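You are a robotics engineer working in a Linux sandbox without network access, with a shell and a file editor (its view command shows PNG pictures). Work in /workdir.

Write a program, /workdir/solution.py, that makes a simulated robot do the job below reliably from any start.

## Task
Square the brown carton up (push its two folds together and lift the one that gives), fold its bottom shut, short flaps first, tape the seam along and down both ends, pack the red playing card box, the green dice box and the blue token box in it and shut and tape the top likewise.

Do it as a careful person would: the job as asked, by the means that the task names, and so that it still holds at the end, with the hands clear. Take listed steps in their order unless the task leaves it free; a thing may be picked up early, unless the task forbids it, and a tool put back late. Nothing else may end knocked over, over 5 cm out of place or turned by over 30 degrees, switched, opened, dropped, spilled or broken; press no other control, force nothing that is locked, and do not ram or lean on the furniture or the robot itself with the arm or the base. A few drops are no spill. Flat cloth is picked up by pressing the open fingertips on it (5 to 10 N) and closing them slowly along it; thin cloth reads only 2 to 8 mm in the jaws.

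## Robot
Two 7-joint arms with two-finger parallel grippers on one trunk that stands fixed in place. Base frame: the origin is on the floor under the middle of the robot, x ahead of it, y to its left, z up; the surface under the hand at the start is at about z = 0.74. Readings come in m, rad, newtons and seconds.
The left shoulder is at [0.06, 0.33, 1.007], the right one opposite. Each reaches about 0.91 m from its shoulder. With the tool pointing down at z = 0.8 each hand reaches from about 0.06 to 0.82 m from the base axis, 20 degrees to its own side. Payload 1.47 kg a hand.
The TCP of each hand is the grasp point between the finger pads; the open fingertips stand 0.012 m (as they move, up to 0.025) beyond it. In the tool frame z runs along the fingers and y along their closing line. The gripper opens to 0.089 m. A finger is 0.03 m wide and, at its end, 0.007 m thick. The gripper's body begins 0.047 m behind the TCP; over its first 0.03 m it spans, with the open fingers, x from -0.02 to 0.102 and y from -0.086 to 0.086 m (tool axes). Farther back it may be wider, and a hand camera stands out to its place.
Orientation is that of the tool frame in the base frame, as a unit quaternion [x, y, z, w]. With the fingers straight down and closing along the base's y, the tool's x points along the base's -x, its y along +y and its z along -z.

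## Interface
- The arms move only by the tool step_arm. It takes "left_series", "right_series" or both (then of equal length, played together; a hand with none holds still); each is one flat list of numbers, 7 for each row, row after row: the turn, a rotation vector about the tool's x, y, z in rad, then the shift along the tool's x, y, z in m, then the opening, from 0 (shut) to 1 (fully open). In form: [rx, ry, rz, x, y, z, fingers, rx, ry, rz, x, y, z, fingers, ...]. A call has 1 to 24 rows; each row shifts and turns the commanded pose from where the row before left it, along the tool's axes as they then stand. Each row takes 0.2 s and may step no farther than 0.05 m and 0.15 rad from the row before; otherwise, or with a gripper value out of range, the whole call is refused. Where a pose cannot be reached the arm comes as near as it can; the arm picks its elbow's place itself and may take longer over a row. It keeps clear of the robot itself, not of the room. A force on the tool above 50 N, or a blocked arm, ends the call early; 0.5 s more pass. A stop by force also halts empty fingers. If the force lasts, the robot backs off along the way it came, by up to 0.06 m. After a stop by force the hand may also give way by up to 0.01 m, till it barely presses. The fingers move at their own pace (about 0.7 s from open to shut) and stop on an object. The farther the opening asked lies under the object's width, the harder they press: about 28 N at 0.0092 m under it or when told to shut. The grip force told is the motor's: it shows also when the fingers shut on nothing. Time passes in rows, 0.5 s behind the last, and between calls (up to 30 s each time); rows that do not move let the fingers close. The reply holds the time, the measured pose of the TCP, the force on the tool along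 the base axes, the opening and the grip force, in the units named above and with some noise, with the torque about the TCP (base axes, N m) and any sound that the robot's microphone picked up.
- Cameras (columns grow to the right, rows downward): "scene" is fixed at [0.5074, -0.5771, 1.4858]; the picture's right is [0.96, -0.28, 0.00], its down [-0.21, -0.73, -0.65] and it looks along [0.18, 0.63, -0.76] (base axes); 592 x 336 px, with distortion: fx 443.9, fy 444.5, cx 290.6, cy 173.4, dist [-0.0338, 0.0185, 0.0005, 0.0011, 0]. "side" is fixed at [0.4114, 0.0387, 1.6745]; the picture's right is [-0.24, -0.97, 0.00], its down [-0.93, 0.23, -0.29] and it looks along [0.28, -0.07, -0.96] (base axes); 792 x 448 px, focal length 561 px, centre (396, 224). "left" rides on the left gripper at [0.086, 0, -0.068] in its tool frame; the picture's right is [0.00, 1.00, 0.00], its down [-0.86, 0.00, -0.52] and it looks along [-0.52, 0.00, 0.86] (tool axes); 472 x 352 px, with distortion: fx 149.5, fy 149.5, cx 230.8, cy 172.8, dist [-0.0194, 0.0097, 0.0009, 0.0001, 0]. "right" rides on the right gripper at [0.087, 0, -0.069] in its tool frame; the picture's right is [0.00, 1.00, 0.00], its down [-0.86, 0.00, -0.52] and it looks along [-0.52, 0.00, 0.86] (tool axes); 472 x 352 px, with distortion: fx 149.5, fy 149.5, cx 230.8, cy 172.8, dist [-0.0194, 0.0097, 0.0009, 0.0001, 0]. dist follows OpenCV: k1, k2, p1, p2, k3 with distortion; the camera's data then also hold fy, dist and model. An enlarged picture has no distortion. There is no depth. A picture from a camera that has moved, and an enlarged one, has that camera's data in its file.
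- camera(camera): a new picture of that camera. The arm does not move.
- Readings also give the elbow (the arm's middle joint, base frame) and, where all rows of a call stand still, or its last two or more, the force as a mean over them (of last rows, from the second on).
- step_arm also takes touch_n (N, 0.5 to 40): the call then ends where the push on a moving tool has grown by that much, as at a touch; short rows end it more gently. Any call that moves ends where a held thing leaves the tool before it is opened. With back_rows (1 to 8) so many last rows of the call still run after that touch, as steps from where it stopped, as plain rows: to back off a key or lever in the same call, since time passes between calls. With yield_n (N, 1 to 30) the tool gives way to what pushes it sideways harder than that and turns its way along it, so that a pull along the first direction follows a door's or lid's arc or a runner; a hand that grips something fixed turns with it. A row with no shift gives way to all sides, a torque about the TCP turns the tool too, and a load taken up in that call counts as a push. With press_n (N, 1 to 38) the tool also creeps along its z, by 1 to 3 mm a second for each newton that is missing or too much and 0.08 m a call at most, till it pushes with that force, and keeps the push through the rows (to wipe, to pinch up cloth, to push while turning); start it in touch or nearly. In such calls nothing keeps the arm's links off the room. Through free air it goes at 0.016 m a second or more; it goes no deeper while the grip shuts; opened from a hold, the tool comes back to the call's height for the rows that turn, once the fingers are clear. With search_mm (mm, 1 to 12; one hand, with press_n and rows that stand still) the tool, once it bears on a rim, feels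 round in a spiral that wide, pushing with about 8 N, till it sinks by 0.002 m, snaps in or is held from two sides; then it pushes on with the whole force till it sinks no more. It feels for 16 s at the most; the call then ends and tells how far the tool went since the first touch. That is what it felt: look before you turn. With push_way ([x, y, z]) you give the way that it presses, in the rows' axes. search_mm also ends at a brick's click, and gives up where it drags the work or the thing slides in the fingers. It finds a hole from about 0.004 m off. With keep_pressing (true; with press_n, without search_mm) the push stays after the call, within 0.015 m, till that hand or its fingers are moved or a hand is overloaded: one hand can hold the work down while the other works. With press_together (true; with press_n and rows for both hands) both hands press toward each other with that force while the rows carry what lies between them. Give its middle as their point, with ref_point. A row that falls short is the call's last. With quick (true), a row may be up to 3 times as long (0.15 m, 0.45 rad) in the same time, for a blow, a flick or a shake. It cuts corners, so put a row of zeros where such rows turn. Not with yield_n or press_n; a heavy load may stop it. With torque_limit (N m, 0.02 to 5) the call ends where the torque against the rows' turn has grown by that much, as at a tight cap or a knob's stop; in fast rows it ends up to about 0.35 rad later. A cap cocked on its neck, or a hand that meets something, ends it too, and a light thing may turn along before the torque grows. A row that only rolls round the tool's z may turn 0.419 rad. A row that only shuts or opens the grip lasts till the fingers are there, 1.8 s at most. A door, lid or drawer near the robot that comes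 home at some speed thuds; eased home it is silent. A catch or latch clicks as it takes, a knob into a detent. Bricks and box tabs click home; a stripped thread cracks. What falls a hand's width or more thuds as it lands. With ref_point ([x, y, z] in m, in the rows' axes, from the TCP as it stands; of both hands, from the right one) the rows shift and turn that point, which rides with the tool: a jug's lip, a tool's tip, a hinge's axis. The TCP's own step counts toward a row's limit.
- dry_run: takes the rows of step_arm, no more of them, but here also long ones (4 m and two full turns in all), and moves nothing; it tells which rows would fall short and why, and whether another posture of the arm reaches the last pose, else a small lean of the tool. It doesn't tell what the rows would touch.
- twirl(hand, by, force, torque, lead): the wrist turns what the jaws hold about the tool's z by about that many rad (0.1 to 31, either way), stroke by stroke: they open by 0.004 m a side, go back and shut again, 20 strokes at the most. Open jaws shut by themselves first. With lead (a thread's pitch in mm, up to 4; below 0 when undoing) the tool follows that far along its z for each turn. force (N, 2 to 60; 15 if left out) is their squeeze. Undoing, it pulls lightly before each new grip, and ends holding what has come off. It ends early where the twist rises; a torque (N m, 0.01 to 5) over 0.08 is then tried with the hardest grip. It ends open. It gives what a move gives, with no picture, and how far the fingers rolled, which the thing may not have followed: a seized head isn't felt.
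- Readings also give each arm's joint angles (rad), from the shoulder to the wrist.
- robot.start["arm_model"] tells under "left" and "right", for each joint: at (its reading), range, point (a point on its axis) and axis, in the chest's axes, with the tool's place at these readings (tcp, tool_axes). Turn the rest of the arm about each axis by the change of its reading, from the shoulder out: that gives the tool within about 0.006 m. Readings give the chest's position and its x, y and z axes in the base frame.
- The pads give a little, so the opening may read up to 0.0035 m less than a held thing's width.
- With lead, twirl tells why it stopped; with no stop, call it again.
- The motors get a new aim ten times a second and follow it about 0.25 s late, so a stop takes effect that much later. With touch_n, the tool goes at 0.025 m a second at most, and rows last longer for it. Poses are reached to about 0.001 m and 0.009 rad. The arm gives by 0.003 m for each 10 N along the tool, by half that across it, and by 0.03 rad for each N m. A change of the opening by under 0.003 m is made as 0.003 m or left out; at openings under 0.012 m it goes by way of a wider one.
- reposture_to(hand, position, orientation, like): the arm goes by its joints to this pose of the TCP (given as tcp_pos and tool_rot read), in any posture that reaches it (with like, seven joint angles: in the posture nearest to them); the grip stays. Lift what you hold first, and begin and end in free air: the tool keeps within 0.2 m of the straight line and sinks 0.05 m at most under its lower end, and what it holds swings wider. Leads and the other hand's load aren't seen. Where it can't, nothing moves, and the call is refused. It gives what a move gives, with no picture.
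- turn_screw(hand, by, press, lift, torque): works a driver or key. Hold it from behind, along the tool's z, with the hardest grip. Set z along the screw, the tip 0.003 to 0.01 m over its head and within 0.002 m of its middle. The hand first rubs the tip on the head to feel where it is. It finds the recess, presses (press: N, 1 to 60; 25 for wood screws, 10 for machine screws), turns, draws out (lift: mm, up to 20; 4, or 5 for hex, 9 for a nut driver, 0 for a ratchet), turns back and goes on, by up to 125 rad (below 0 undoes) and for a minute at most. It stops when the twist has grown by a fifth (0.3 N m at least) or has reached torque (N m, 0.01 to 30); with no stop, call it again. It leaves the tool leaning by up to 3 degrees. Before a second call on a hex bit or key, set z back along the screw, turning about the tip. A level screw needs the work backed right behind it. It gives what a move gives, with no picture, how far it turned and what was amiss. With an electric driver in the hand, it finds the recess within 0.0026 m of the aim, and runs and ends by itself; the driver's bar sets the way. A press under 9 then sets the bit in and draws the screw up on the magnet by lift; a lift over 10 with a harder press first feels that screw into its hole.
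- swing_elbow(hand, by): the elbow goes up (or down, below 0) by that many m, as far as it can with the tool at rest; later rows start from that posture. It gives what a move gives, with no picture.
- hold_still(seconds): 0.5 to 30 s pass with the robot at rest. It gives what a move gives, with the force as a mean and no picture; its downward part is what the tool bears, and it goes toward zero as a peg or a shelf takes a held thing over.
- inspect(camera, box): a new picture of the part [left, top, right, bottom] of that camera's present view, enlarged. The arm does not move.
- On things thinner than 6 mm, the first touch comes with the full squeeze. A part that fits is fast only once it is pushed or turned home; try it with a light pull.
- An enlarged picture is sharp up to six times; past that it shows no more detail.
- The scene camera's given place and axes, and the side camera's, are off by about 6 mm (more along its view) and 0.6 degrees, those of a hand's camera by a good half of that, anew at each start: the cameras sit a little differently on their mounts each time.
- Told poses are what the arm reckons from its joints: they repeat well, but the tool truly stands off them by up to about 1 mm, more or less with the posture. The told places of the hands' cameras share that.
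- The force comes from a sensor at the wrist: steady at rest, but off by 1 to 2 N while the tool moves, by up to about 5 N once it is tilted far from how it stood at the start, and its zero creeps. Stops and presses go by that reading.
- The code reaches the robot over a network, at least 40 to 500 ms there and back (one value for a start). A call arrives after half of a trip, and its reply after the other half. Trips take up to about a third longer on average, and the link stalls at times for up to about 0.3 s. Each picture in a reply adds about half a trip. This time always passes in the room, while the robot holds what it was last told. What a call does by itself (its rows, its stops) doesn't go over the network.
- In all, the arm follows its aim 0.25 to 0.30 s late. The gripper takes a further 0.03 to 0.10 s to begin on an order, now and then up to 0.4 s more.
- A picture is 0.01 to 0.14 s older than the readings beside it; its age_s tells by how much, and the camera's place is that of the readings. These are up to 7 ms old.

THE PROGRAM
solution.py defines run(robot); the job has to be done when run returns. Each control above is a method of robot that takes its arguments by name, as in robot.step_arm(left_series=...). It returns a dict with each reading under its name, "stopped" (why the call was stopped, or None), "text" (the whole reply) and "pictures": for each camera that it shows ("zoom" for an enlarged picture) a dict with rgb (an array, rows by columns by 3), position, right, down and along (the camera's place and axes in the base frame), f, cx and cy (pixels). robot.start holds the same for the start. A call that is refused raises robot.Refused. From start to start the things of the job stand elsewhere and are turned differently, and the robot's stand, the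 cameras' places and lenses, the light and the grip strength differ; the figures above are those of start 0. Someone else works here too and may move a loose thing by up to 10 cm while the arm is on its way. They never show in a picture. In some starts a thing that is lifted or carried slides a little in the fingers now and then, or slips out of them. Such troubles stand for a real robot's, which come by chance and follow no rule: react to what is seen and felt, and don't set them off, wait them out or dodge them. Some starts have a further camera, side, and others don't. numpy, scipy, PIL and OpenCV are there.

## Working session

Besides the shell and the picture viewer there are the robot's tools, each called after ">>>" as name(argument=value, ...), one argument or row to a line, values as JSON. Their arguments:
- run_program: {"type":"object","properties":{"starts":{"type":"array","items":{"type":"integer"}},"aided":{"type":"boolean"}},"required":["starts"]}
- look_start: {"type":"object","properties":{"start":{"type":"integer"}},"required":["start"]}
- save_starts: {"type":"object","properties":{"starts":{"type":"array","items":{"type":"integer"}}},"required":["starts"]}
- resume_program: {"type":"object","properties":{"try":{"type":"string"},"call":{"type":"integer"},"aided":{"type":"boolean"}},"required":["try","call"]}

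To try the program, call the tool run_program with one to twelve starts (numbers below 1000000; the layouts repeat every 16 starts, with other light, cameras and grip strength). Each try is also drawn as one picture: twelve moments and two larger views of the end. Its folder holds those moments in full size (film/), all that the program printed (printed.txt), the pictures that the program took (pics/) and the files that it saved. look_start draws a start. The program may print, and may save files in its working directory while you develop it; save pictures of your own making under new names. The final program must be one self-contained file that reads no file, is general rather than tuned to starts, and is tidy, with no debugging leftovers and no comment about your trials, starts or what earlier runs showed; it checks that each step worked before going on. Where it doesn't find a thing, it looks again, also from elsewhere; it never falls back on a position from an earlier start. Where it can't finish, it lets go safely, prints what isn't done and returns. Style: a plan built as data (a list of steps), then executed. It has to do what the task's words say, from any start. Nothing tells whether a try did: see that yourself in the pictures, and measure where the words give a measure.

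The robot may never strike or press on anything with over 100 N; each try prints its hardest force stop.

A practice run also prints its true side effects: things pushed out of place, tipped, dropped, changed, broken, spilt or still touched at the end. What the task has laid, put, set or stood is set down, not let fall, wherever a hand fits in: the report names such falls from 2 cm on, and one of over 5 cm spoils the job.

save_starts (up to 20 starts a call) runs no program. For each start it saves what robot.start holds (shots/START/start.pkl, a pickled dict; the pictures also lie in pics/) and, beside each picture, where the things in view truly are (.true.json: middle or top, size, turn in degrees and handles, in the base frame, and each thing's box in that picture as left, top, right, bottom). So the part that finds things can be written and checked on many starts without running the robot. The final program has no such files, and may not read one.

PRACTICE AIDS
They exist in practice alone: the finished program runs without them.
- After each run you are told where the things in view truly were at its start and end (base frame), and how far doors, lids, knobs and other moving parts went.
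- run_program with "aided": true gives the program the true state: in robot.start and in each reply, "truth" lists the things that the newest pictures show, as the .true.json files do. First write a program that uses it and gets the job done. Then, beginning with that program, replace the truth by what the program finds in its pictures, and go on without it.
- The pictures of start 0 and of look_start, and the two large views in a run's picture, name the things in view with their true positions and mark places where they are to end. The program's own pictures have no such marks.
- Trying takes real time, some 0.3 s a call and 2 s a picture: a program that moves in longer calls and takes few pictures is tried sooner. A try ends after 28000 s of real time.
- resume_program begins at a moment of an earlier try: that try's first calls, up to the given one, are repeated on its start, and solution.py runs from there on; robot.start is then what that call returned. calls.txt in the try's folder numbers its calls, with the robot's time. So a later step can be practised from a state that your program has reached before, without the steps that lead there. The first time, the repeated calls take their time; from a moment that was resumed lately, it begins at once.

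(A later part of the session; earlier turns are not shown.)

```bash
cd /workdir; sed -n '1,/^class Grasp/p' src/f_paths.py; cat src/h_room.py
```

```text
# ---------------------------------------------------------------------------- poses at the carton

def series(pairs):
    """Pairs of poses, one after the other, as a list for each hand."""
    return {hand: [pair[hand] for pair in pairs] for hand in HANDS}


def raised(pair, by):
    return {hand: pose.moved(by * Z) for hand, pose in pair.items()}


def over_end(place, hand, tilt):
    """A hand that leans out over its end of the carton, its camera on the right."""
    return leaning(SIDE[hand] * place.along, tilt, place.along)


def beside(place, height):
    """Both hands open above the carton's ends, their cameras looking at it."""
    return {"left": Pose(place.at(-0.17, -0.04, height), leaning(-place.along, 15, heading(35)), 1.0),
            "right": Pose(place.at(0.15, 0, height), leaning(place.along, 15), 1.0)}


def fingering(arm, point, gap):
    """Shut fingertips on top of a point, the hand leaning toward its shoulder as far as reach demands."""
    back = (arm.shoulder - point) * (1, 1, 0)
    tilt = np.interp(np.linalg.norm(back), (0.55, 0.7, 0.86), (0, 18, 50))
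    return touching(point, Z, leaning(unit(back), tilt, SIDE[arm.hand] * np.cross(Z, back)), 0.0, gap)


def on_flat(rig, flat, spots, gap):
    points = {hand: flat.at(along, 0, np.interp(along, (-0.17, -0.03), (0.007, 0.012))) for hand, along in zip(HANDS, spots)}
    return {hand: fingering(rig.arms[hand], point, gap) for hand, point in points.items()}


def at_fold(base, hand, along, height, tilt):
    """The inner corner of the shut fingertips at a point, measured from the middle of the wall that lies on the table."""
    rot = leaning(SIDE[hand] * base.along, tilt)
    return Pose(base.at(along, 0, height) - rot @ (-0.015, 0, tip_length(0)), rot, 0.0)


def on_folds(base, square, gaps):
    """The left hand behind the fold that stays and the right hand on the one that rises, with the walls opened to an angle."""
    tilt, (left, right) = np.interp(square, (45, 90), (5, 27)), np.broadcast_to(gaps, 2)
    rise = max(WIDTH * sin(square) + np.interp(square, (30, 90, 120), (0.0015, -0.0015, 0.0015)), 0.006)
    return {"left": at_fold(base, "left", -LENGTH / 2 - 1.2 * left, 0.033 * sin(tilt) - 0.0008, tilt),
            "right": at_fold(base, "right", LENGTH / 2 + WIDTH * cos(square) + 0.9 * right, rise, np.interp(square, (22, 75), (8, 0)))}


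def clamping(place, height, rolled, hold, gap, grip=0.35):
    """Both hands on the carton's ends, `hold` (toward the robot, up) off its middle, its top rolled away by an angle.

    The right hand turns the carton with its spread fingers; one corner of the left fingertips is the pivot.
    """
    spin = turn_matrix(-np.radians(rolled) * place.along)
    middle = place.at(height=height) + spin @ (hold[1] * Z - hold[0] * place.across)
    wrist = spin @ (Z * cos(45) - place.across * sin(45))
    return {"left": touching(middle - END * place.along, -place.along, leaning(-place.along, 42, heading(place.yaw + 130)), 0.0, gap),
            "right": touching(middle + END * place.along, place.along, tool_axes(-place.along * cos(51) - wrist * sin(51), -wrist), grip, gap)}


def on_flap(hinge, out, fold, reach, rot, gap, face=1):
    """Shut fingertips on the outer face (or the inner one, -1) of a flap that is folded in by an angle."""
    if fold * face < 0:  # it leans toward the fingers and meets them with its edge
        fold, reach, gap = 0, reach - 1.2 * FLAP * (1 - cos(fold)), gap + FLAP * abs(sin(fold))
    return touching(hinge + reach * (Z * cos(fold) - out * sin(fold)), face * (out * cos(fold) + Z * sin(fold)),
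                    rot, 0.0, BOARD / 2 + gap)


def on_short_flaps(place, stance, folds, gap=0.0, reach=0.04):
    return {hand: on_flap(place.at(side * (END - BOARD / 2), 0, MIDDLE[stance] + SHORT_HINGE), side * place.along,
                          fold, reach, over_end(place, hand, np.interp(fold, (130, 178), (20, 3.5))), gap)
            for (hand, side), fold in zip(SIDE.items(), np.broadcast_to(folds, 2))}


def on_long_flaps(place, stance, folds, gap=0.0, reach=0.04, face=1, tilt=32):
    """The left hand on the near flap and the right hand on the far one."""
    return {hand: on_flap(place.at(0.018 * side, side * (FLANK - BOARD / 2), MIDDLE[stance] + LONG_HINGE), side * place.across,
                          fold, reach, over_end(place, hand, tilt), gap, face)
            for (hand, side), fold in zip(SIDE.items(), np.broadcast_to(folds, 2))}


def on_lid(place, stance, along, across, bearing, tilt, grip, gap):
    """The left hand's fingertips on the shut flaps, the wrist tilted to the left and turned to the far side by a bearing."""
    return touching(place.at(along, across, MIDDLE[stance] + LID), Z, leaning(heading(place.yaw + 180 - bearing), tilt, Z), grip, gap)


def on_gun(place, lift=0.0, grip=0.55):
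    """The right hand on the handle of the lying gun, tilted so that the handle's tail bears against its body."""
    return Pose(place.at(-0.055, GUN_HANDLE[1], GUN_MIDDLE + 0.0025 + lift), leaning(-place.along, 46, place.along), grip)


def carrying(held, origin, axes):
    """The hand's pose that gives a held thing an origin and axes."""
    rot = axes @ held.rot.T
    return Pose(origin - rot @ held.pos, rot, held.grip)


def taping(place, stance, held, along, height, lean, facing=0.0, push=0.0):
    """The right hand with the gun's roller at a point over the lid, the handle leaning the way it goes, to the left.

    The pose allows for the arm's give under a push on a surface that faces up (0), right (90) or left (-90).
    """
    nose = -Z * cos(lean) + place.along * sin(lean)
    axes = np.column_stack([nose, np.cross(nose, place.across), -place.across])
    force = -push * (Z * cos(facing) + place.along * sin(facing))
    swing = place.along * cos(lean - 10) + Z * sin(lean - 10)
    give = force * (0.0008, 0.0008, 0.0004) + 0.0012 * swing * (swing @ force)
    return carrying(held, place.at(along, 0, MIDDLE[stance] + LID + height) + give - axes @ GUN_ROLLER, axes)


GUN_GRASP = on_gun(Place(0, 0, 0))
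GUN_HELD = Pose((TABLE * Z - GUN_GRASP.pos) @ GUN_GRASP.rot, GUN_GRASP.rot.T, 0.0)
GUN_POINTS = edge_points([block._replace(rings=None) for block in gun_blocks()], 0.015) @ GUN_HELD.rot.T + GUN_HELD.pos


def gun_way(gun, carton, around):
    """From the gun's place to beside the carton, as low as the blocks around allow: the hand rolls half round, which turns the gun nose down."""
    start, ready = on_gun(gun), taping(carton.shifted(END + 0.135, 0, -42), "upright", GUN_HELD, 0, 0, 5)
    lean = turn_vector(ready.rot @ turn_matrix(np.pi * Z) @ start.rot.T)
    way = []
    for share in np.linspace(0, 1, 9):
        pose = Pose(start.pos + share * (ready.pos - start.pos), turn_matrix(share * lean) @ start.rot @ turn_matrix(-share * np.pi * Z), 0.0)
        points = GUN_POINTS @ pose.rot.T + pose.pos
        lift = TABLE + 0.06 - points[:, 2].min()
        while lift < 0.25 and min(clearance(points + lift * Z, around), hand_room(pose.moved(lift * Z), around)) < 0.03:
            lift += 0.02
        way.append(pose.moved(lift * Z))
    return way


def on_tail(place, side, raised_by, tilt, grip=0.0):
    """The hand on the tail of the gun's handle, which is raised by an angle about the nose; `side` is -1 for a gun on its wrong side."""
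    tail = turn_matrix(np.radians(raised_by) * place.across) @ (-0.277 * place.along + 0.026 * Z)
    rot = leaning(-place.along, tilt, side * place.along)
    return Pose(place.at(0.152, side * GUN_HANDLE[1], 0.004) + tail - 0.01 * rot[:, 2], rot, grip)


class Grasp(NamedTuple):


# ---------------------------------------------------------------------------- choosing where to work

def cheapest(cost, start, reach, turn):
    """The place of least cost around a start, on ever finer grids."""
    for share in (1, 0.3, 0.1):
        steps = np.linspace(-share, share, 7)
        start = min((Place(start.x + x * reach, start.y + y * reach, start.yaw + yaw * turn)
                     for x in steps for y in steps for yaw in (steps[::2] if turn else [0])), key=cost)
    return start


def strain(rig, pairs):
    """The cost of poses that stretch the arms or fold them tight."""
    stretches = np.array([rig.arms[hand].stretch(pose) for pair in pairs for hand, pose in pair.items()])
    return lacking(FULL_STRETCH - stretches, 0.03, 0.012) + lacking(stretches, 0.2, 0.015)


def crowding(bench, footprint, wanted, box_cost=np.inf):
    """The cost, as a function of its place, of bringing a footprint of blocks near the things on the table."""
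    things = [(edge_points(bench.blocks(name), 0.012), *((0.01, box_cost) if name in BOXES else (0.005, np.inf)))
              for name in bench.places if name != "carton" and name not in bench.packed]
    return lambda place: sum(min(lacking(clearance(place.local(points), footprint), wanted, weight), most)
                             for points, weight, most in things)


def overhang(bench, points, wanted):
    """The cost of points that are not well on the table."""
    depth, left, _ = bench.front.local(points).T
    return lacking(depth, wanted, 0.008) + lacking(bench.leftmost - left, 0.0, 0.01)


def handy_yaw(rig, place):
    """The carton's heading that suits the right wrist when it tapes, and keeps it clear of the left arm."""
    return 0.68 * yaw_of(place.at() - rig.arms["right"].shoulder) - 88


def squaring_cost(bench):
    """The cost, as a function of the flat carton's place, of squaring it there."""
    room = crowding(bench, [Block(np.array([-0.017, 0, 0]), (0.187, 0.116, 0.06)), Block(0.005 * X, (0.21, 0.02, 0.06))], 0.02)

    def cost(flat):
        base = flat.shifted(-WIDTH / 2)
        pairs = [on_folds(base, 0, -0.017), {"right": on_folds(base, 135, 0)["right"]}, clamping(base, FLANK, 0, (0.02, 0.04), 0)]
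        return (room(flat) + strain(bench.rig, pairs) + ((flat.yaw + 90) / 15) ** 2 + ((flat.x - 0.5) / 0.08) ** 2
                + overhang(bench, flat.world([(-0.17, -0.05, 0), (0.17, -0.05, 0)]), 0.04))
    return cost


WORK_ROOM = [Block(np.zeros(3), (END + 0.02, 0.125, 0.06)), Block(0.1 * Z, (0.2, 0.1, 0.04)), Block(0.2 * Z, (0.3, 0.16, 0.1))]


def work_place(bench, box_cost=np.inf):
    """Where the standing carton is best folded, taped and packed."""
    room = crowding(bench, WORK_ROOM, 0.025, box_cost)

    def cost(place):
        pairs = [{"left": on_lid(place, "on flaps", *SIDE_HOLD, 0, 0.02)}, clamping(place, 0.14, 90, (0.015, 0.032), 0.02),
                 on_long_flaps(place, "on flaps", 0, 0.02, 0.1), on_short_flaps(place, "on flaps", 150)]
        return (room(place) + strain(bench.rig, pairs) + ((place.yaw - handy_yaw(bench.rig, place)) / 3) ** 2
                + ((place.x - 0.48) / 0.04) ** 2 + ((place.y + 0.19) / 0.1) ** 2 + lacking(place.y, -0.27, 0.015)
                + overhang(bench, place.world([(-END, -FLANK, 0), (END, -FLANK, 0)]), 0.03)
                + lacking(bench.leftmost - bench.front.local(place.at(-END))[1], 0.13, 0.015))
    return cheapest(cost, Place(0.5, -0.2, -78), 0.18, 18)


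def sliding_route(bench, goal):
    """Places that take the flat carton toward a goal, round the other things, as far as one stroke can turn it."""
    room, start = crowding(bench, [Block(np.zeros(3), (0.172, 0.117, 0.06))], 0.025), bench.carton
    reach = min(1.0, 45 / max(abs(wrap(goal.yaw - start.yaw)), 1))

    def detour(direct):
        return cheapest(lambda place: room(place) + (place.distance(direct) / 0.04) ** 2
                        + overhang(bench, place.world([(-0.07, 0, 0), (0.07, 0, 0)]), 0.04), direct, 0.09, 0)
    return [start] + [goal if share == 1 else detour(start.toward(goal, share)) for share in np.linspace(0, reach, 6)[1:]]


def sliding_spots(bench, route):
    """Where along the flat carton the left and the right hand best press to take it along a route."""
    def cost(spots):
        pairs = [on_flat(bench.rig, place, spots, 0) for place in route]
        apart = []
        for pair, (hand, other) in itertools.product(pairs, (HANDS, HANDS[::-1])):
            arm = Place(*pair[hand].pos[:2], yaw_of(pair[hand].pos - bench.rig.arms[hand].shoulder))
            ahead, aside, _ = arm.local(pair[other].pos)
            apart.append(max(ahead, SIDE[hand] * aside))
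        return (strain(bench.rig, pairs) + lacking(apart, 0.15, 0.01) + lacking(np.ptp(spots), 0.22, 0.02) + (sum(spots) / 0.1) ** 2
                + overhang(bench, [place.at(along) for place in route for along in spots], 0.03))
    return min(itertools.permutations(np.linspace(-0.15, 0.15, 11), 2), key=cost)
```

```bash
cd /workdir; grep -H "TROUBLE.*not between" runs/0[5-6]*/log.txt | cut -c1-220; for r in 065_start26; do grep -B3 "TROUBLE.*not between" runs/$r/log.txt | cut -c1-230; done
```

```text
runs/053_start2/log.txt:115 TROUBLE Failure('the tape gun is not between the fingers') check_holds:784<play:772<move:751<approach:854<tape:1523
runs/055_start2/log.txt:116 TROUBLE Failure('the tape gun is not between the fingers') check_holds:790<play:778<move:757<shift:793<take_gun:1550
runs/055_start2/log.txt:268 TROUBLE Failure('the red playing card box is not between the fingers') check_holds:790<play:778<move:757<approach:863<pack:1776
runs/059_start10/log.txt:118 TROUBLE Failure('the tape gun is not between the fingers') check_holds:808<play:796<move:775<take_gun:1604
runs/059_start11/log.txt:282 TROUBLE Failure('the green dice box is not between the fingers') check_holds:808<play:796<move:775<approach:881<pack:1832
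runs/064_start11/log.txt:302 TROUBLE Failure('the green dice box is not between the fingers') check_holds:826<play:817<move:792<grip:848<set_in:2204<pack:1986
runs/064_start11/log.txt:342 TROUBLE Failure('the blue token box is not between the fingers') check_holds:826<play:817<move:792<grip:848<set_in:2204<pack:1986
runs/065_start26/log.txt:266 TROUBLE Failure('the green dice box is not between the fingers') check_holds:826<play:813<move:792<approach:899<set_in:1962<pack:1986
runs/065_start26/log.txt:304 TROUBLE Failure('the blue token box is not between the fingers') check_holds:826<play:813<move:792<pick_up:1956<pack:1984
264 t514 pack>pick_up R F[-0.3 -0.6 -1.2] w54.0/17 e0.6 sw-24 q[0.4 1.2 2. ] 
265 t516 pack>pick_up R F[-0.2 -0.3 -0.9] w54.0/17 e0.5 sw-22 q[0.4 1.4 2. ] 
266 t518 pack>set_in>approach R F[-0.1 -0.5 -0.3] w50.0/0 e174.3 sw-14 q[0.2 1.3 1.5] TEXT heard: thud | stopped in row 6 (right hand): the held thing left the tool; the commanded pose is now the measured one
266 TROUBLE Failure('the green dice box is not between the fingers') check_holds:826<play:813<move:792<approach:899<set_in:1962<pack:1986
--
302 t597 pack>pick_up>seize R F[-0.6 -0.4  0.3] w54.3/18 e1.6 sw-9 q[0.  1.1 2.1] 
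303 t600 pack>pick_up R F[-0.2 -0.5 -2.2] w54.3/19 e1.7 sw-9 q[0.  1.2 2.1] 
304 t601 pack>pick_up R F[-0.4 -0.6 -0.6] w50.5/0 e1.1 sw-8 q[-0.   1.5  2.1] TEXT heard: thud | stopped in row 4 (right hand): the held thing left the tool; the commanded pose is now the measured one
304 TROUBLE Failure('the blue token box is not between the fingers') check_holds:826<play:813<move:792<pick_up:1956<pack:1984
```

```bash
cd /workdir; cat dev/x_drop.py; ls runs | tail -30; cat runs/064*/printed.txt | cut -c1-200; grep -E "GRASP|SIGHT|TROUBLE|=====" runs/064*/log.txt | cut -c1-200 | head -50
```

```text
DROPS=eval(CFG.get('drops','{}'))
def before(bench):
    if 'lost' in CFG:
        rig=bench.rig; rig.lost.add(CFG['lost']); rig.settle(*HANDS); COUNT[0]=int(CFG['call'])
        for h in HANDS: rig.aim[h]=rig.aim[h].opened(min(1,rig.width(h)/FULL_OPENING))
_set_in=set_in
def set_in(bench,colour):
    if DROPS.get(colour):
        a,c=DROPS[colour].pop(0); g=bench.grasp; rig=bench.rig; over=g.pose(seat(bench.carton.shifted(a,c),colour,g),0.2,-SQUEEZE)
        rig.approach(**{g.hand:[over]}); log('DROP',colour,a,c); rig.grip(**{g.hand:over.grip+.3})
    _set_in(bench,colour)
055_start15
055_start2
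055_start25
055_start8
056_start1
056_start3
056_start4
056_start5
057_start4
058_start4
059_start10
059_start11
059_start14
059_start4
059_start6
060_start10
061_start10
062_start10
063_start10
064_start11
065_start26
065_start27
065_start29
065_start31
065_start34
065_start39
066_start42
066_start45
066_start50
066_start56
pack the green dice box: the green dice box is not between the fingers
pack the blue token box: the blue token box is not between the fingers
fold the top's short flaps: a flap is blocked
fold the top's short flaps: a flap is blocked
fold the top's short flaps: a flap is blocked
fold the top's short flaps: a flap is blocked
fold the top's short flaps: a flap is blocked
fold the top's short flaps: a flap is blocked
GAVE UP 18 fold the top's short flaps
16@284 17@329 18@366 t 1006 real 812
284 ===== 16 pack the green dice box
291 SIGHT green True  [  0.509  -0.077 168.381] err 1.0 -0.9 1.4
291 GRASP green 2.0 right (0.052, 0.055, 0.036) way 180 tilt 0 off 0.004 in 0
296 SIGHT green True  [  0.508  -0.075 167.002] err -0.4 0.7 0.0
302 TROUBLE Failure('the green dice box is not between the fingers') check_holds:826<play:817<move:792<grip:848<set_in:2204<pack:1986
311 SIGHT green False  [  0.509  -0.077 168.381] err 36.0 236.1 65.4
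316 SIGHT green False  [ 0.478 -0.334 10.   ] err 5.0 -21.0 87.0
317 SIGHT green False  [ 0.474 -0.29  90.   ] err 1.0 23.0 -13.0
321 SIGHT green False  [ 0.494 -0.318 20.   ] err 21.0 -5.0 -83.0
322 SIGHT green False  [ 0.45  -0.334 40.   ] err -23.0 -21.0 -63.0
326 SIGHT green True  [  0.475  -0.316 103.768] err 2.1 -3.4 0.8
329 SIGHT green True  [  0.473  -0.314 102.599] err 0.3 -1.4 -0.4
329 GRASP green 56.9 right (0.052, 0.055, 0.036) way 270 tilt -5 off -0.004 in 0
329 ===== 17 pack the blue token box
332 SIGHT blue True  [  0.78    0.    105.293] err 0.5 -0.9 0.3
332 GRASP blue 4.6 right (0.055, 0.07, 0.032) way 180 tilt -30 off 0.019 in 0
336 SIGHT blue True  [  0.781   0.003 105.511] err 1.6 1.6 0.5
342 TROUBLE Failure('the blue token box is not between the fingers') check_holds:826<play:817<move:792<grip:848<set_in:2204<pack:1986
353 SIGHT blue False  [  0.78    0.    105.293] err 314.5 198.1 34.3
358 SIGHT blue False  [ 0.438 -0.194  0.   ] err -27.0 4.0 -71.0
359 SIGHT blue False  [  0.482  -0.198 140.   ] err 17.0 0.0 69.0
363 SIGHT blue True  [ 0.463 -0.191 76.659] err -2.0 7.4 5.7
366 SIGHT blue True  [ 0.466 -0.196 73.894] err 0.7 1.7 2.9
366 GRASP blue 70.9 right (0.055, 0.07, 0.032) way 180 tilt 0 off -0.019 in 0
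366 ===== 18 fold the top's short flaps
373 TROUBLE Failure('a flap is blocked') bend_flaps:1594<fold_short_flaps:1604
381 TROUBLE Failure('a flap is blocked') bend_flaps:1594<fold_short_flaps:1604
389 TROUBLE Failure('a flap is blocked') bend_flaps:1594<fold_short_flaps:1604
397 TROUBLE Failure('a flap is blocked') bend_flaps:1594<fold_short_flaps:1604
405 TROUBLE Failure('a flap is blocked') bend_flaps:1594<fold_short_flaps:1604
413 TROUBLE Failure('a flap is blocked') bend_flaps:1594<fold_short_flaps:1604
```

```bash
cd /workdir; awk '/===== 18/,/===== 20/' runs/065_start29/log.txt | grep -v "approach\|stand_by" | cut -c1-200; awk '/===== 18/,/===== 20/' runs/064_start11/log.txt | grep -v "approach\|stand_by" | cut -c1-260 | head -12; sed -n '/^def leaning/,/^class Arm/p' src/a_base.py | head -120
```

```text
343 ===== 18 fold the top's short flaps
344 t722 fold_short_flaps>bend_flaps>view_carton L F[-0.9  1.1  0.3] w88.8/0 e0.4 sw-0 q[0.1 0.8 1.4] R F[-0.4 -1.1 -0.2] w88.8/0 e0.7 sw0 q[0.2 1.3 1. ] 
346 FIT upright n2 at [  0.455  -0.234 -72.933] sup 0.78 {4: 0, 2: 1} ERR -0.3 -0.4 -0.1 z 0.1 | walls 92 flaps [-52, 0, -53, 0] 2.0s
348 t731 fold_short_flaps>bend_flaps L F[-0.2  1.1  0.8] w0.0/18 e0.6 sw1 q[ 0.2  0.5 -0.6] R F[-0.3 -0.4  0.3] w0.0/20 e0.9 sw-4 q[0.4 1.2 0.8] 
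349 t737 fold_short_flaps>bend_flaps L F[-0.6  2.3  4.7] w0.0/18 e3.3 sw2 q[ 0.2  0.5 -0.5] R F[ 1.2 -1.3  4.4] w0.0/18 e2.3 sw-3 q[0.5 0.9 0.9] 
350 t740 fold_short_flaps>bend_flaps L F[ 0.3 -0.9  3.3] w0.0/18 e2.8 sw0 q[ 0.1  0.7 -0.4] R F[-1.3  2.2  2.6] w0.0/18 e2.1 sw-5 q[0.3 0.7 1. ] 
351 t743 fold_short_flaps>bend_flaps L F[-0.6  0.8  0.4] w0.0/17 e0.3 sw2 q[ 0.2  0.5 -0.5] R F[-0.4 -0.2  0.1] w0.0/20 e0.4 sw-2 q[0.4 1.  0.9] 
352 t744 fold_short_flaps>bend_flaps>view_carton L F[-0.4  1.3  0.2] w0.0/17 e0.5 sw2 q[ 0.1  0.7 -0.5] R F[ 0.1 -0.1  0.2] w0.0/20 e0.5 sw2 q[0.3 1.1 1.1] 
353 t748 fold_short_flaps>bend_flaps>view_carton L F[-0.5  1.4  0.8] w88.8/0 e0.2 sw0 q[0.1 0.8 1.4] R F[ 0.  -0.3  0.2] w88.8/0 e0.3 sw-1 q[0.3 1.2 0.9] 
355 FIT upright n2 at [  0.455  -0.234 -72.868] sup 0.82 {4: 87, 2: 86} ERR -0.2 -0.6 -0.0 z 0.1 | walls 92 flaps [-52, 87, -53, 88] 2.1s
355 ===== 19 fold the top's long flaps
356 t753 fold_long_flaps>bend_flaps>view_carton L F[-0.8  1.2  1. ] w88.8/0 e0.4 sw0 q[0.1 0.8 1.4] R F[ 0.  -0.3  0.2] w88.8/0 e0.5 sw-1 q[0.3 1.2 0.9] 
358 FIT upright n2 at [  0.455  -0.234 -72.883] sup 0.83 {1: -50, 3: -52} ERR -0.0 -0.7 -0.1 z 0.1 | walls 92 flaps [-52, 87, -53, 88] 1.9s
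360 t761 fold_long_flaps>bend_flaps L F[0.4 0.5 0.2] w0.0/18 e0.1 sw4 q[ 0.   0.1 -0.1] R F[ 0.2 -0.3  0.2] w0.0/20 e0.1 sw-16 q[0.8 1.3 0.9] 
361 t767 fold_long_flaps>bend_flaps L F[-3.5 -2.7  3.4] w0.0/18 e5.4 sw8 q[ 0.1  0.2 -0.4] R F[3.5 2.1 2.1] w0.0/20 e2.4 sw-8 q[0.7 1.2 0.8] 
362 t769 fold_long_flaps>bend_flaps L F[-2.9 -1.1  4.8] w0.0/18 e5.4 sw9 q[ 0.2  0.2 -0.5] R F[3.2 1.1 5.8] w0.0/18 e2.9 sw-8 q[0.7 1.1 0.8] 
363 t771 fold_long_flaps>bend_flaps L F[0.1 0.6 0.3] w0.0/19 e1.3 sw7 q[ 0.1  0.2 -0.4] R F[ 0.4 -0.2  0.1] w0.0/20 e1.2 sw-9 q[0.7 1.2 0.8] 
364 t773 fold_long_flaps>bend_flaps>view_carton L F[ 0.2  0.5 -0.2] w0.0/19 e1.5 sw6 q[ 0.1  0.3 -0.4] R F[ 0.  -0.3  0.2] w0.0/20 e0.3 sw-7 q[0.7 1.3 0.9] 
365 t777 fold_long_flaps>bend_flaps>view_carton L F[-0.8  1.3  0.4] w88.8/0 e0.8 sw0 q[0.1 0.8 1.4] R F[-0.4 -0.4 -0.2] w88.8/0 e1.4 sw-0 q[0.2 1.2 1. ] 
367 FIT upright n2 at [  0.454  -0.234 -73.667] sup 0.76 {1: 36, 3: 37} ERR 0.2 -1.0 -0.3 z 0.1 | walls 92 flaps [36, 88, 37, 88] 1.9s
367 ===== 20 take the tape gun again
366 ===== 18 fold the top's short flaps
367 t860 fold_short_flaps>bend_flaps>view_carton L F[ 0.2 -0.3 -0.1] w88.7/0 e1.3 sw5 q[0.  0.8 1.5] R F[ 0.  -0.2 -1. ] w88.7/0 e0.8 sw-0 q[0.2 1.3 1. ] 
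369 FIT upright n2 at [  0.463  -0.252 -75.444] sup 0.84 {4: 0, 2: 0} ERR 1.0 0.1 0.3 z 0.1 | walls 91 flaps [-53, 0, -56, 0] 2.4s
371 t871 fold_short_flaps>bend_flaps L F[-0.3  0.1 -0.1] w0.0/19 e0.5 sw33 q[-0.7  0.7 -0. ] R F[ 0.   0.  -1.2] w0.0/22 e1.1 sw-0 q[0.3 1.1 0.9] 
372 t877 fold_short_flaps>bend_flaps L F[-0.3  1.2  4.1] w0.0/21 e2.6 sw37 q[-0.8  0.7  0. ] R F[ 0.4 -1.9  3.2] w0.0/22 e2.5 sw0 q[0.4 0.9 0.9] 
373 t880 fold_short_flaps>bend_flaps L F[ 0.  -0.2  2.9] w0.0/22 e34.4 sw37 q[-0.8  0.7  0. ] R F[-0.7  0.4  2.1] w0.0/22 e27.3 sw0 q[0.4 0.8 1. ] TEXT stopped in row 10 (right hand): the force on the tool changed by as much as was asked; the commanded pose no
373 TROUBLE Failure('a flap is blocked') bend_flaps:1594<fold_short_flaps:1604
374 t881 let_go>let_go>back_off L F[-0.5 -2.2  1.9] w0.0/22 e1.4 sw37 q[-0.8  0.8  0. ] R F[-0.3  2.7  0.3] w0.0/22 e1.1 sw0 q[0.4 0.8 1. ] 
375 t885 let_go>let_go>back_off L F[-0.2 -0.1 -0.4] w0.0/19 e1.9 sw37 q[-0.5  1.3 -0.1] R F[ 0.1  0.  -0.6] w0.0/23 e2.8 sw0 q[0.3 1.5 1.2] 
376 t890 fold_short_flaps>bend_flaps>view_carton L F[0.2 0.3 0.3] w88.7/0 e1.8 sw4 q[0.  0.8 1.5] R F[ 0.1 -0.1 -0.5] w88.7/0 e2.6 sw-0 q[0.2 1.3 1. ] 
378 FIT upright n2 at [  0.463  -0.252 -75.46 ] sup 0.86 {4: 64, 2: 70} ERR 1.0 -0.0 0.3 z 0.1 | walls 91 flaps [-53, 70, -56, 64] 2.4s
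380 t899 fold_short_flaps>bend_flaps L F[ 0.4 -0.1  0.2] w0.0/22 e0.7 sw36 q[-0.7  0.7  0. ] R F[-0.4 -0.1 -0.9] w0.0/23 e0.5 sw-0 q[0.4 1.  1. ] 
def leaning(toward, tilt, camera=None):
    """Fingers down, the wrist tilted toward a level direction; the camera on that side unless given."""
    return tool_axes(-Z * cos(tilt) - toward * sin(tilt), toward if camera is None else camera)


class Pose(NamedTuple):
    """An aim for one hand: the TCP, the tool's axes and the opening from 0 to 1."""
    pos: np.ndarray
    rot: np.ndarray
    grip: float

    def moved(self, shift):
        return self._replace(pos=self.pos + shift)

    def opened(self, grip):
        return self._replace(grip=grip)


class Place(NamedTuple):
    """Where a thing stands on the table."""
    x: float
    y: float
    yaw: float

    @property
    def along(self):
        return heading(self.yaw)

    @property
    def across(self):
        return heading(self.yaw + 90)

    @property
    def axes(self):
        return np.column_stack([self.along, self.across, Z])

    def at(self, along=0.0, across=0.0, height=0.0):
        return np.array([self.x, self.y, TABLE + height]) + along * self.along + across * self.across

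    def world(self, points):
        return np.asarray(points, float) @ self.axes.T + self.at()

    def local(self, points):
        return (np.asarray(points, float) - self.at()) @ self.axes

    def shifted(self, along=0.0, across=0.0, turn=0.0):
        return Place(*self.at(along, across)[:2], self.yaw + turn)

    def toward(self, other, share):
        return Place(*(np.array(self) + share * np.array([other.x - self.x, other.y - self.y, wrap(other.yaw - self.yaw)])))

    def distance(self, other):
        return np.hypot(self.x - other.x, self.y - other.y)


def subdivided(starts, ways, step, turn):
    """For each hand, the poses from its start through its way, in short rows that keep the hands in time."""
    paths = {hand: [starts[hand]] for hand in ways}
    for goals in zip(*ways.values()):
        legs = [(path, path[-1], goal.pos - path[-1].pos, turn_vector(path[-1].rot.T @ goal.rot), goal.grip)
                for path, goal in zip(paths.values(), goals)]
        count = int(np.ceil(max(max(np.linalg.norm(shift) / step, np.linalg.norm(twist) / turn, 1.0)
                                for _, _, shift, twist, _ in legs) - 1e-6))
        for path, start, shift, twist, grip in legs:
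            path += [Pose(start.pos + shift * share, start.rot @ turn_matrix(twist * share), grip)
                     for share in np.arange(1, count + 1) / count]
    return {hand: path[1:] for hand, path in paths.items()}


def tip_length(grip):
    """How far the fingertips stand beyond the TCP."""
    return 0.0245 - 0.0122 * grip ** 2


def touching(point, normal, rot, grip, gap=0.0):
    """The pose in which the fingertips meet a surface at a point, or stand off it by a gap."""
    corners = np.array([(x, side * (grip * FULL_OPENING / 2 + y), tip_length(grip) - back)
                        for x in (-0.015, 0.015) for side in (-1, 1)
                        for y, back in ((0.0, 0.0), (0.006, 0.0), (0.0125, 0.009))]) @ rot.T
    height = corners @ normal
    weight = np.exp((height.min() - height) / 0.002)
    contact = weight @ corners / weight.sum()
    return Pose(point - contact + normal * (contact @ normal - height.min() + gap), rot, grip)


# ---------------------------------------------------------------------------- the arms

EASY_ANGLES = np.array([(-2.5, -1.7, -2.5, 0.25, -1.8, -0.6, -2.8), (2.5, 1.7, 2.5, 2.85, 1.8, 2.7, 2.8)])


class Arm:
```

```bash
cd /workdir; cat src/d_survey.py; sed -n '1,/^class Fit/p' src/c_sight.py
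```

```text
# ---------------------------------------------------------------------------- the view from above

CELL = 0.004
REDNESS, BROWNNESS = np.array([0, 1, -1]), np.array([0, 1, 1])


class Look(NamedTuple):
    """How a thing looks from above: the hues that it has, how much of them at least, its height, its patches and its symmetry."""
    hues: tuple
    contrast: float
    height: float
    patches: tuple
    period: float


HUES = {"carton": ([-REDNESS], 0.25), "gun": ([REDNESS, (0, 2, 0)], 0.6), "red": ([REDNESS, (0, 2, 0)], 0.65),
        "green": ([-REDNESS, (0, -1.5, 0)], 0.55), "blue": ([(0, -0.4, -1), (0, 0, -1.4)], 0.45)}
FLAT_LOOK = Look(*HUES["carton"], 0.01, [(0, 0, 0.17, 0.114)], 180)
GUN_PATCHES = {False: [(*GUN_HANDLE[:2], 0.064, 0.0105), (*GUN_ROLL[:2], 0.031, 0.031)],
               True: [(-0.095, -GUN_HANDLE[1], 0.058, 0.0105), (0.037, -0.031, 0.022, 0.009)]}


def look_of(name, tipped, floor=0.0):
    if name == "gun":
        return Look(*HUES[name], 0.045, GUN_PATCHES[tipped], 360)
    length, width, height = box_size(name, tipped)
    return Look(*HUES[name], floor + 0.6 * height, [(0, 0, length / 2, width / 2)], 180)


def level_grid(place, reach, height):
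    offsets = np.arange(-round(reach / CELL), round(reach / CELL) + 1) * CELL
    return place.at(height=height) + offsets[:, None, None] * place.along + offsets[None, :, None] * place.across


def hue_map(view, grid, hues, blocks=()):
    """The least of some hues over a grid of points, and where the view shows the grid, away from some blocks."""
    seen = view.shows(grid, [block._replace(half=np.add(block.half, 0.012)) for block in blocks])
    tones = view.tones_at(grid)
    cast = np.median(tones[seen] @ REDNESS) if seen.any() else 0  # neither wood nor grey has a redness of its own
    return np.float32(((tones - cast * REDNESS / 2) @ np.transpose(hues)).min(-1) * seen), np.float32(seen)


def standing_out(maps, inside, around):
    """For each point of some hue maps, by how much a patch there exceeds its surroundings, as far as both are seen."""
    kernels = [np.float32(part / part.sum()) for part in (inside, around)]
    total, count = 0, 0
    for values, seen in maps:
        (inner, inner_seen), (outer, outer_seen) = (
            [cv2.filter2D(image, -1, kernel, borderType=cv2.BORDER_CONSTANT) for image in (values, seen)] for kernel in kernels)
        weight = np.minimum(inner_seen, outer_seen) ** 2
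        total = total + weight * (inner / (inner_seen + 1e-3) - outer / (outer_seen + 1e-3))
        count = count + weight
    return np.maximum(total / np.maximum(count, 0.8), 0)


def spot(views, look, guess, reach, blocks=()):
    """The place within reach of a guess where all of a thing's patches stand out best, and by what share of its contrast."""
    size = max(np.hypot(abs(x) + a, abs(y) + b) for x, y, a, b in look.patches) + 0.02
    grid = level_grid(guess._replace(yaw=0), reach + size, look.height)
    maps = [hue_map(view, grid, look.hues, blocks) for view in views]
    maps = [(np.clip(values / look.contrast, 0, 1), seen) for values, seen in maps]
    within = np.linalg.norm(grid - guess.at(height=look.height), axis=-1) < reach + 0.02
    best = (0, guess)
    for yaw in np.arange(0, look.period, 10):
        local = Place(0, 0, yaw).local(level_grid(Place(0, 0, 0), size, 0))
        outside = np.array([np.maximum(abs(local[..., 0] - x) - a, abs(local[..., 1] - y) - b) for x, y, a, b in look.patches])
        around = (outside.min(0) > 0.003) & (outside.min(0) < 0.02)
        scores = np.prod([standing_out(maps, part < 0, around) for part in outside], 0) ** (1 / len(outside)) * within
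        if scores.max() > best[0]:
            best = scores.max(), Place(*grid.reshape(-1, 3)[scores.argmax(), :2], yaw)
    return best[::-1]


def border(views, start, reach, span, slide, rise):
    """The middle of the clearest straight border ahead of a place at which wood begins (rise 1) or ends (rise -1)."""
    best = (-np.inf, start)
    ahead, aside = np.arange(0, reach, CELL), np.arange(-span / 2 - slide, span / 2 + slide, 2 * CELL)
    for turn in np.arange(-24, 25, 2):
        place = start.shifted(turn=turn)
        grid = place.at() + ahead[:, None, None] * place.along + aside[None, :, None] * place.across
        total, count = 0, 0
        for values, seen in (hue_map(view, grid, [BROWNNESS]) for view in views):
            both = seen[4:] * seen[:-4]
            total = total + np.clip(rise * (values[4:] - values[:-4]), -0.4, 0.4) * both
            count = count + both
        scores = uniform_filter(total / np.maximum(count, 1), (3, int(span / 2 / CELL)), mode="constant")
        row, column = np.unravel_index(scores.argmax(), scores.shape)
        best = max(best, (scores.max(), place.shifted(ahead[row + 2], aside[column])))
    return best[::-1]


# ---------------------------------------------------------------------------- pictures

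class View:
    """A picture, the geometry of the camera that took it, and the blocks that stood in its way."""

    def __init__(self, rgb, position, axes, focal, centre, in_the_way=()):
        self.rgb = rgb
        self.position = np.asarray(position, float)
        self.axes = np.asarray(axes, float)
        self.focal = focal
        self.centre = np.asarray(centre, float)
        self.in_the_way = list(in_the_way)

    @classmethod
    def of(cls, picture):
        return cls(picture["rgb"], picture["position"], [picture[key] for key in ("right", "down", "along")],
                   picture["f"], (picture["cx"] - 0.5, picture["cy"] - 0.5))

    @property
    def size(self):
        return np.array(self.rgb.shape[1::-1])

    def placed(self, rot, shift):
        return View(self.rgb, rot @ self.position + shift, self.axes @ rot.T, self.focal, self.centre,
                    [block.placed(rot, shift) for block in self.in_the_way])

    def without_print(self, point):
        """The picture without thin bright lines, such as the print on a box at a point."""
        width = 2 * int(0.0014 * self.scale(point) + 1) + 1
        rgb = cv2.morphologyEx(np.uint8(self.rgb), cv2.MORPH_OPEN, cv2.getStructuringElement(cv2.MORPH_ELLIPSE, (width, width)))
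        return View(rgb, self.position, self.axes, self.focal, self.centre, self.in_the_way)

    def project(self, points):
        local = (np.asarray(points) - self.position) @ self.axes.T
        return self.centre + self.focal * local[..., :2] / np.maximum(local[..., 2:], 1e-3)

    def scale(self, point):
        return self.focal / np.linalg.norm(point - self.position)

    def shows(self, points, blocks=()):
        pixels = self.project(points)
        seen = np.all((pixels > 2) & (pixels < self.size - 3), -1)
        for block in (*self.in_the_way, *blocks):
            seen &= ~block.hides(points, self.position)
        return seen

    @cached_property
    def tones(self):
        """Brightness, red against green, and green against blue, all as logarithms."""
        red, green, blue = np.log(cv2.GaussianBlur(np.float32(self.rgb), (0, 0), 0.7) + 10).transpose(2, 0, 1)
        return np.dstack([(red + 2 * green + blue) / 4, red - green, green - blue])

    @cached_property
    def unhidden(self):
        """One for the pixels that show none of the blocks in the way, zero for the others."""
        pixels = np.stack(np.meshgrid(*(np.arange(1, side, 4) for side in self.size)), -1)
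        rays = np.dstack([(pixels - self.centre) / self.focal, np.ones(pixels.shape[:2])]) @ self.axes
        free = np.ones(pixels.shape[:2], np.float32)
        for block in self.in_the_way:
            free[block.hides(self.position + rays, self.position)] = 0
        return cv2.resize(cv2.erode(free, None), self.rgb.shape[1::-1])

    def tones_at(self, points):
        return sample(self.tones, self.project(points))

    def edge_maps(self, blur):
        """For each of twelve directions, how near each pixel is to an edge that runs across it."""
        tones = cv2.GaussianBlur(self.tones * EDGE_WEIGHTS, (0, 0), 0.8)
        right, down = cv2.Scharr(tones, -1, 1, 0) / 32, cv2.Scharr(tones, -1, 0, 1) / 32
        slopes = [np.linalg.norm(right * np.float32(cos(a)) + down * np.float32(sin(a)), axis=-1) for a in range(0, 180, 15)]
        disc = cv2.getStructuringElement(cv2.MORPH_ELLIPSE, (2 * int(blur) + 1,) * 2)
        maps = [np.maximum(slope - 1.5 * slopes[index - 6], 0) for index, slope in enumerate(slopes)]
        maps = [cv2.GaussianBlur(cv2.dilate(edge / (edge + 0.03), disc), (0, 0), blur / 2 + 0.5) for edge in maps]
        return np.array([edge - cv2.GaussianBlur(edge, (0, 0), 4 * blur + 8) / 2 - 0.08 for edge in maps]) * self.unhidden


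EDGE_WEIGHTS = np.float32([1.0, 2.0, 1.0])


def sample(image, pixels):
    flat = np.float32(pixels).reshape(len(pixels), -1, 2)
    return cv2.remap(image, flat, None, cv2.INTER_LINEAR, borderMode=cv2.BORDER_REPLICATE).reshape(*pixels.shape[:-1], -1)


class Fit(NamedTuple):
```

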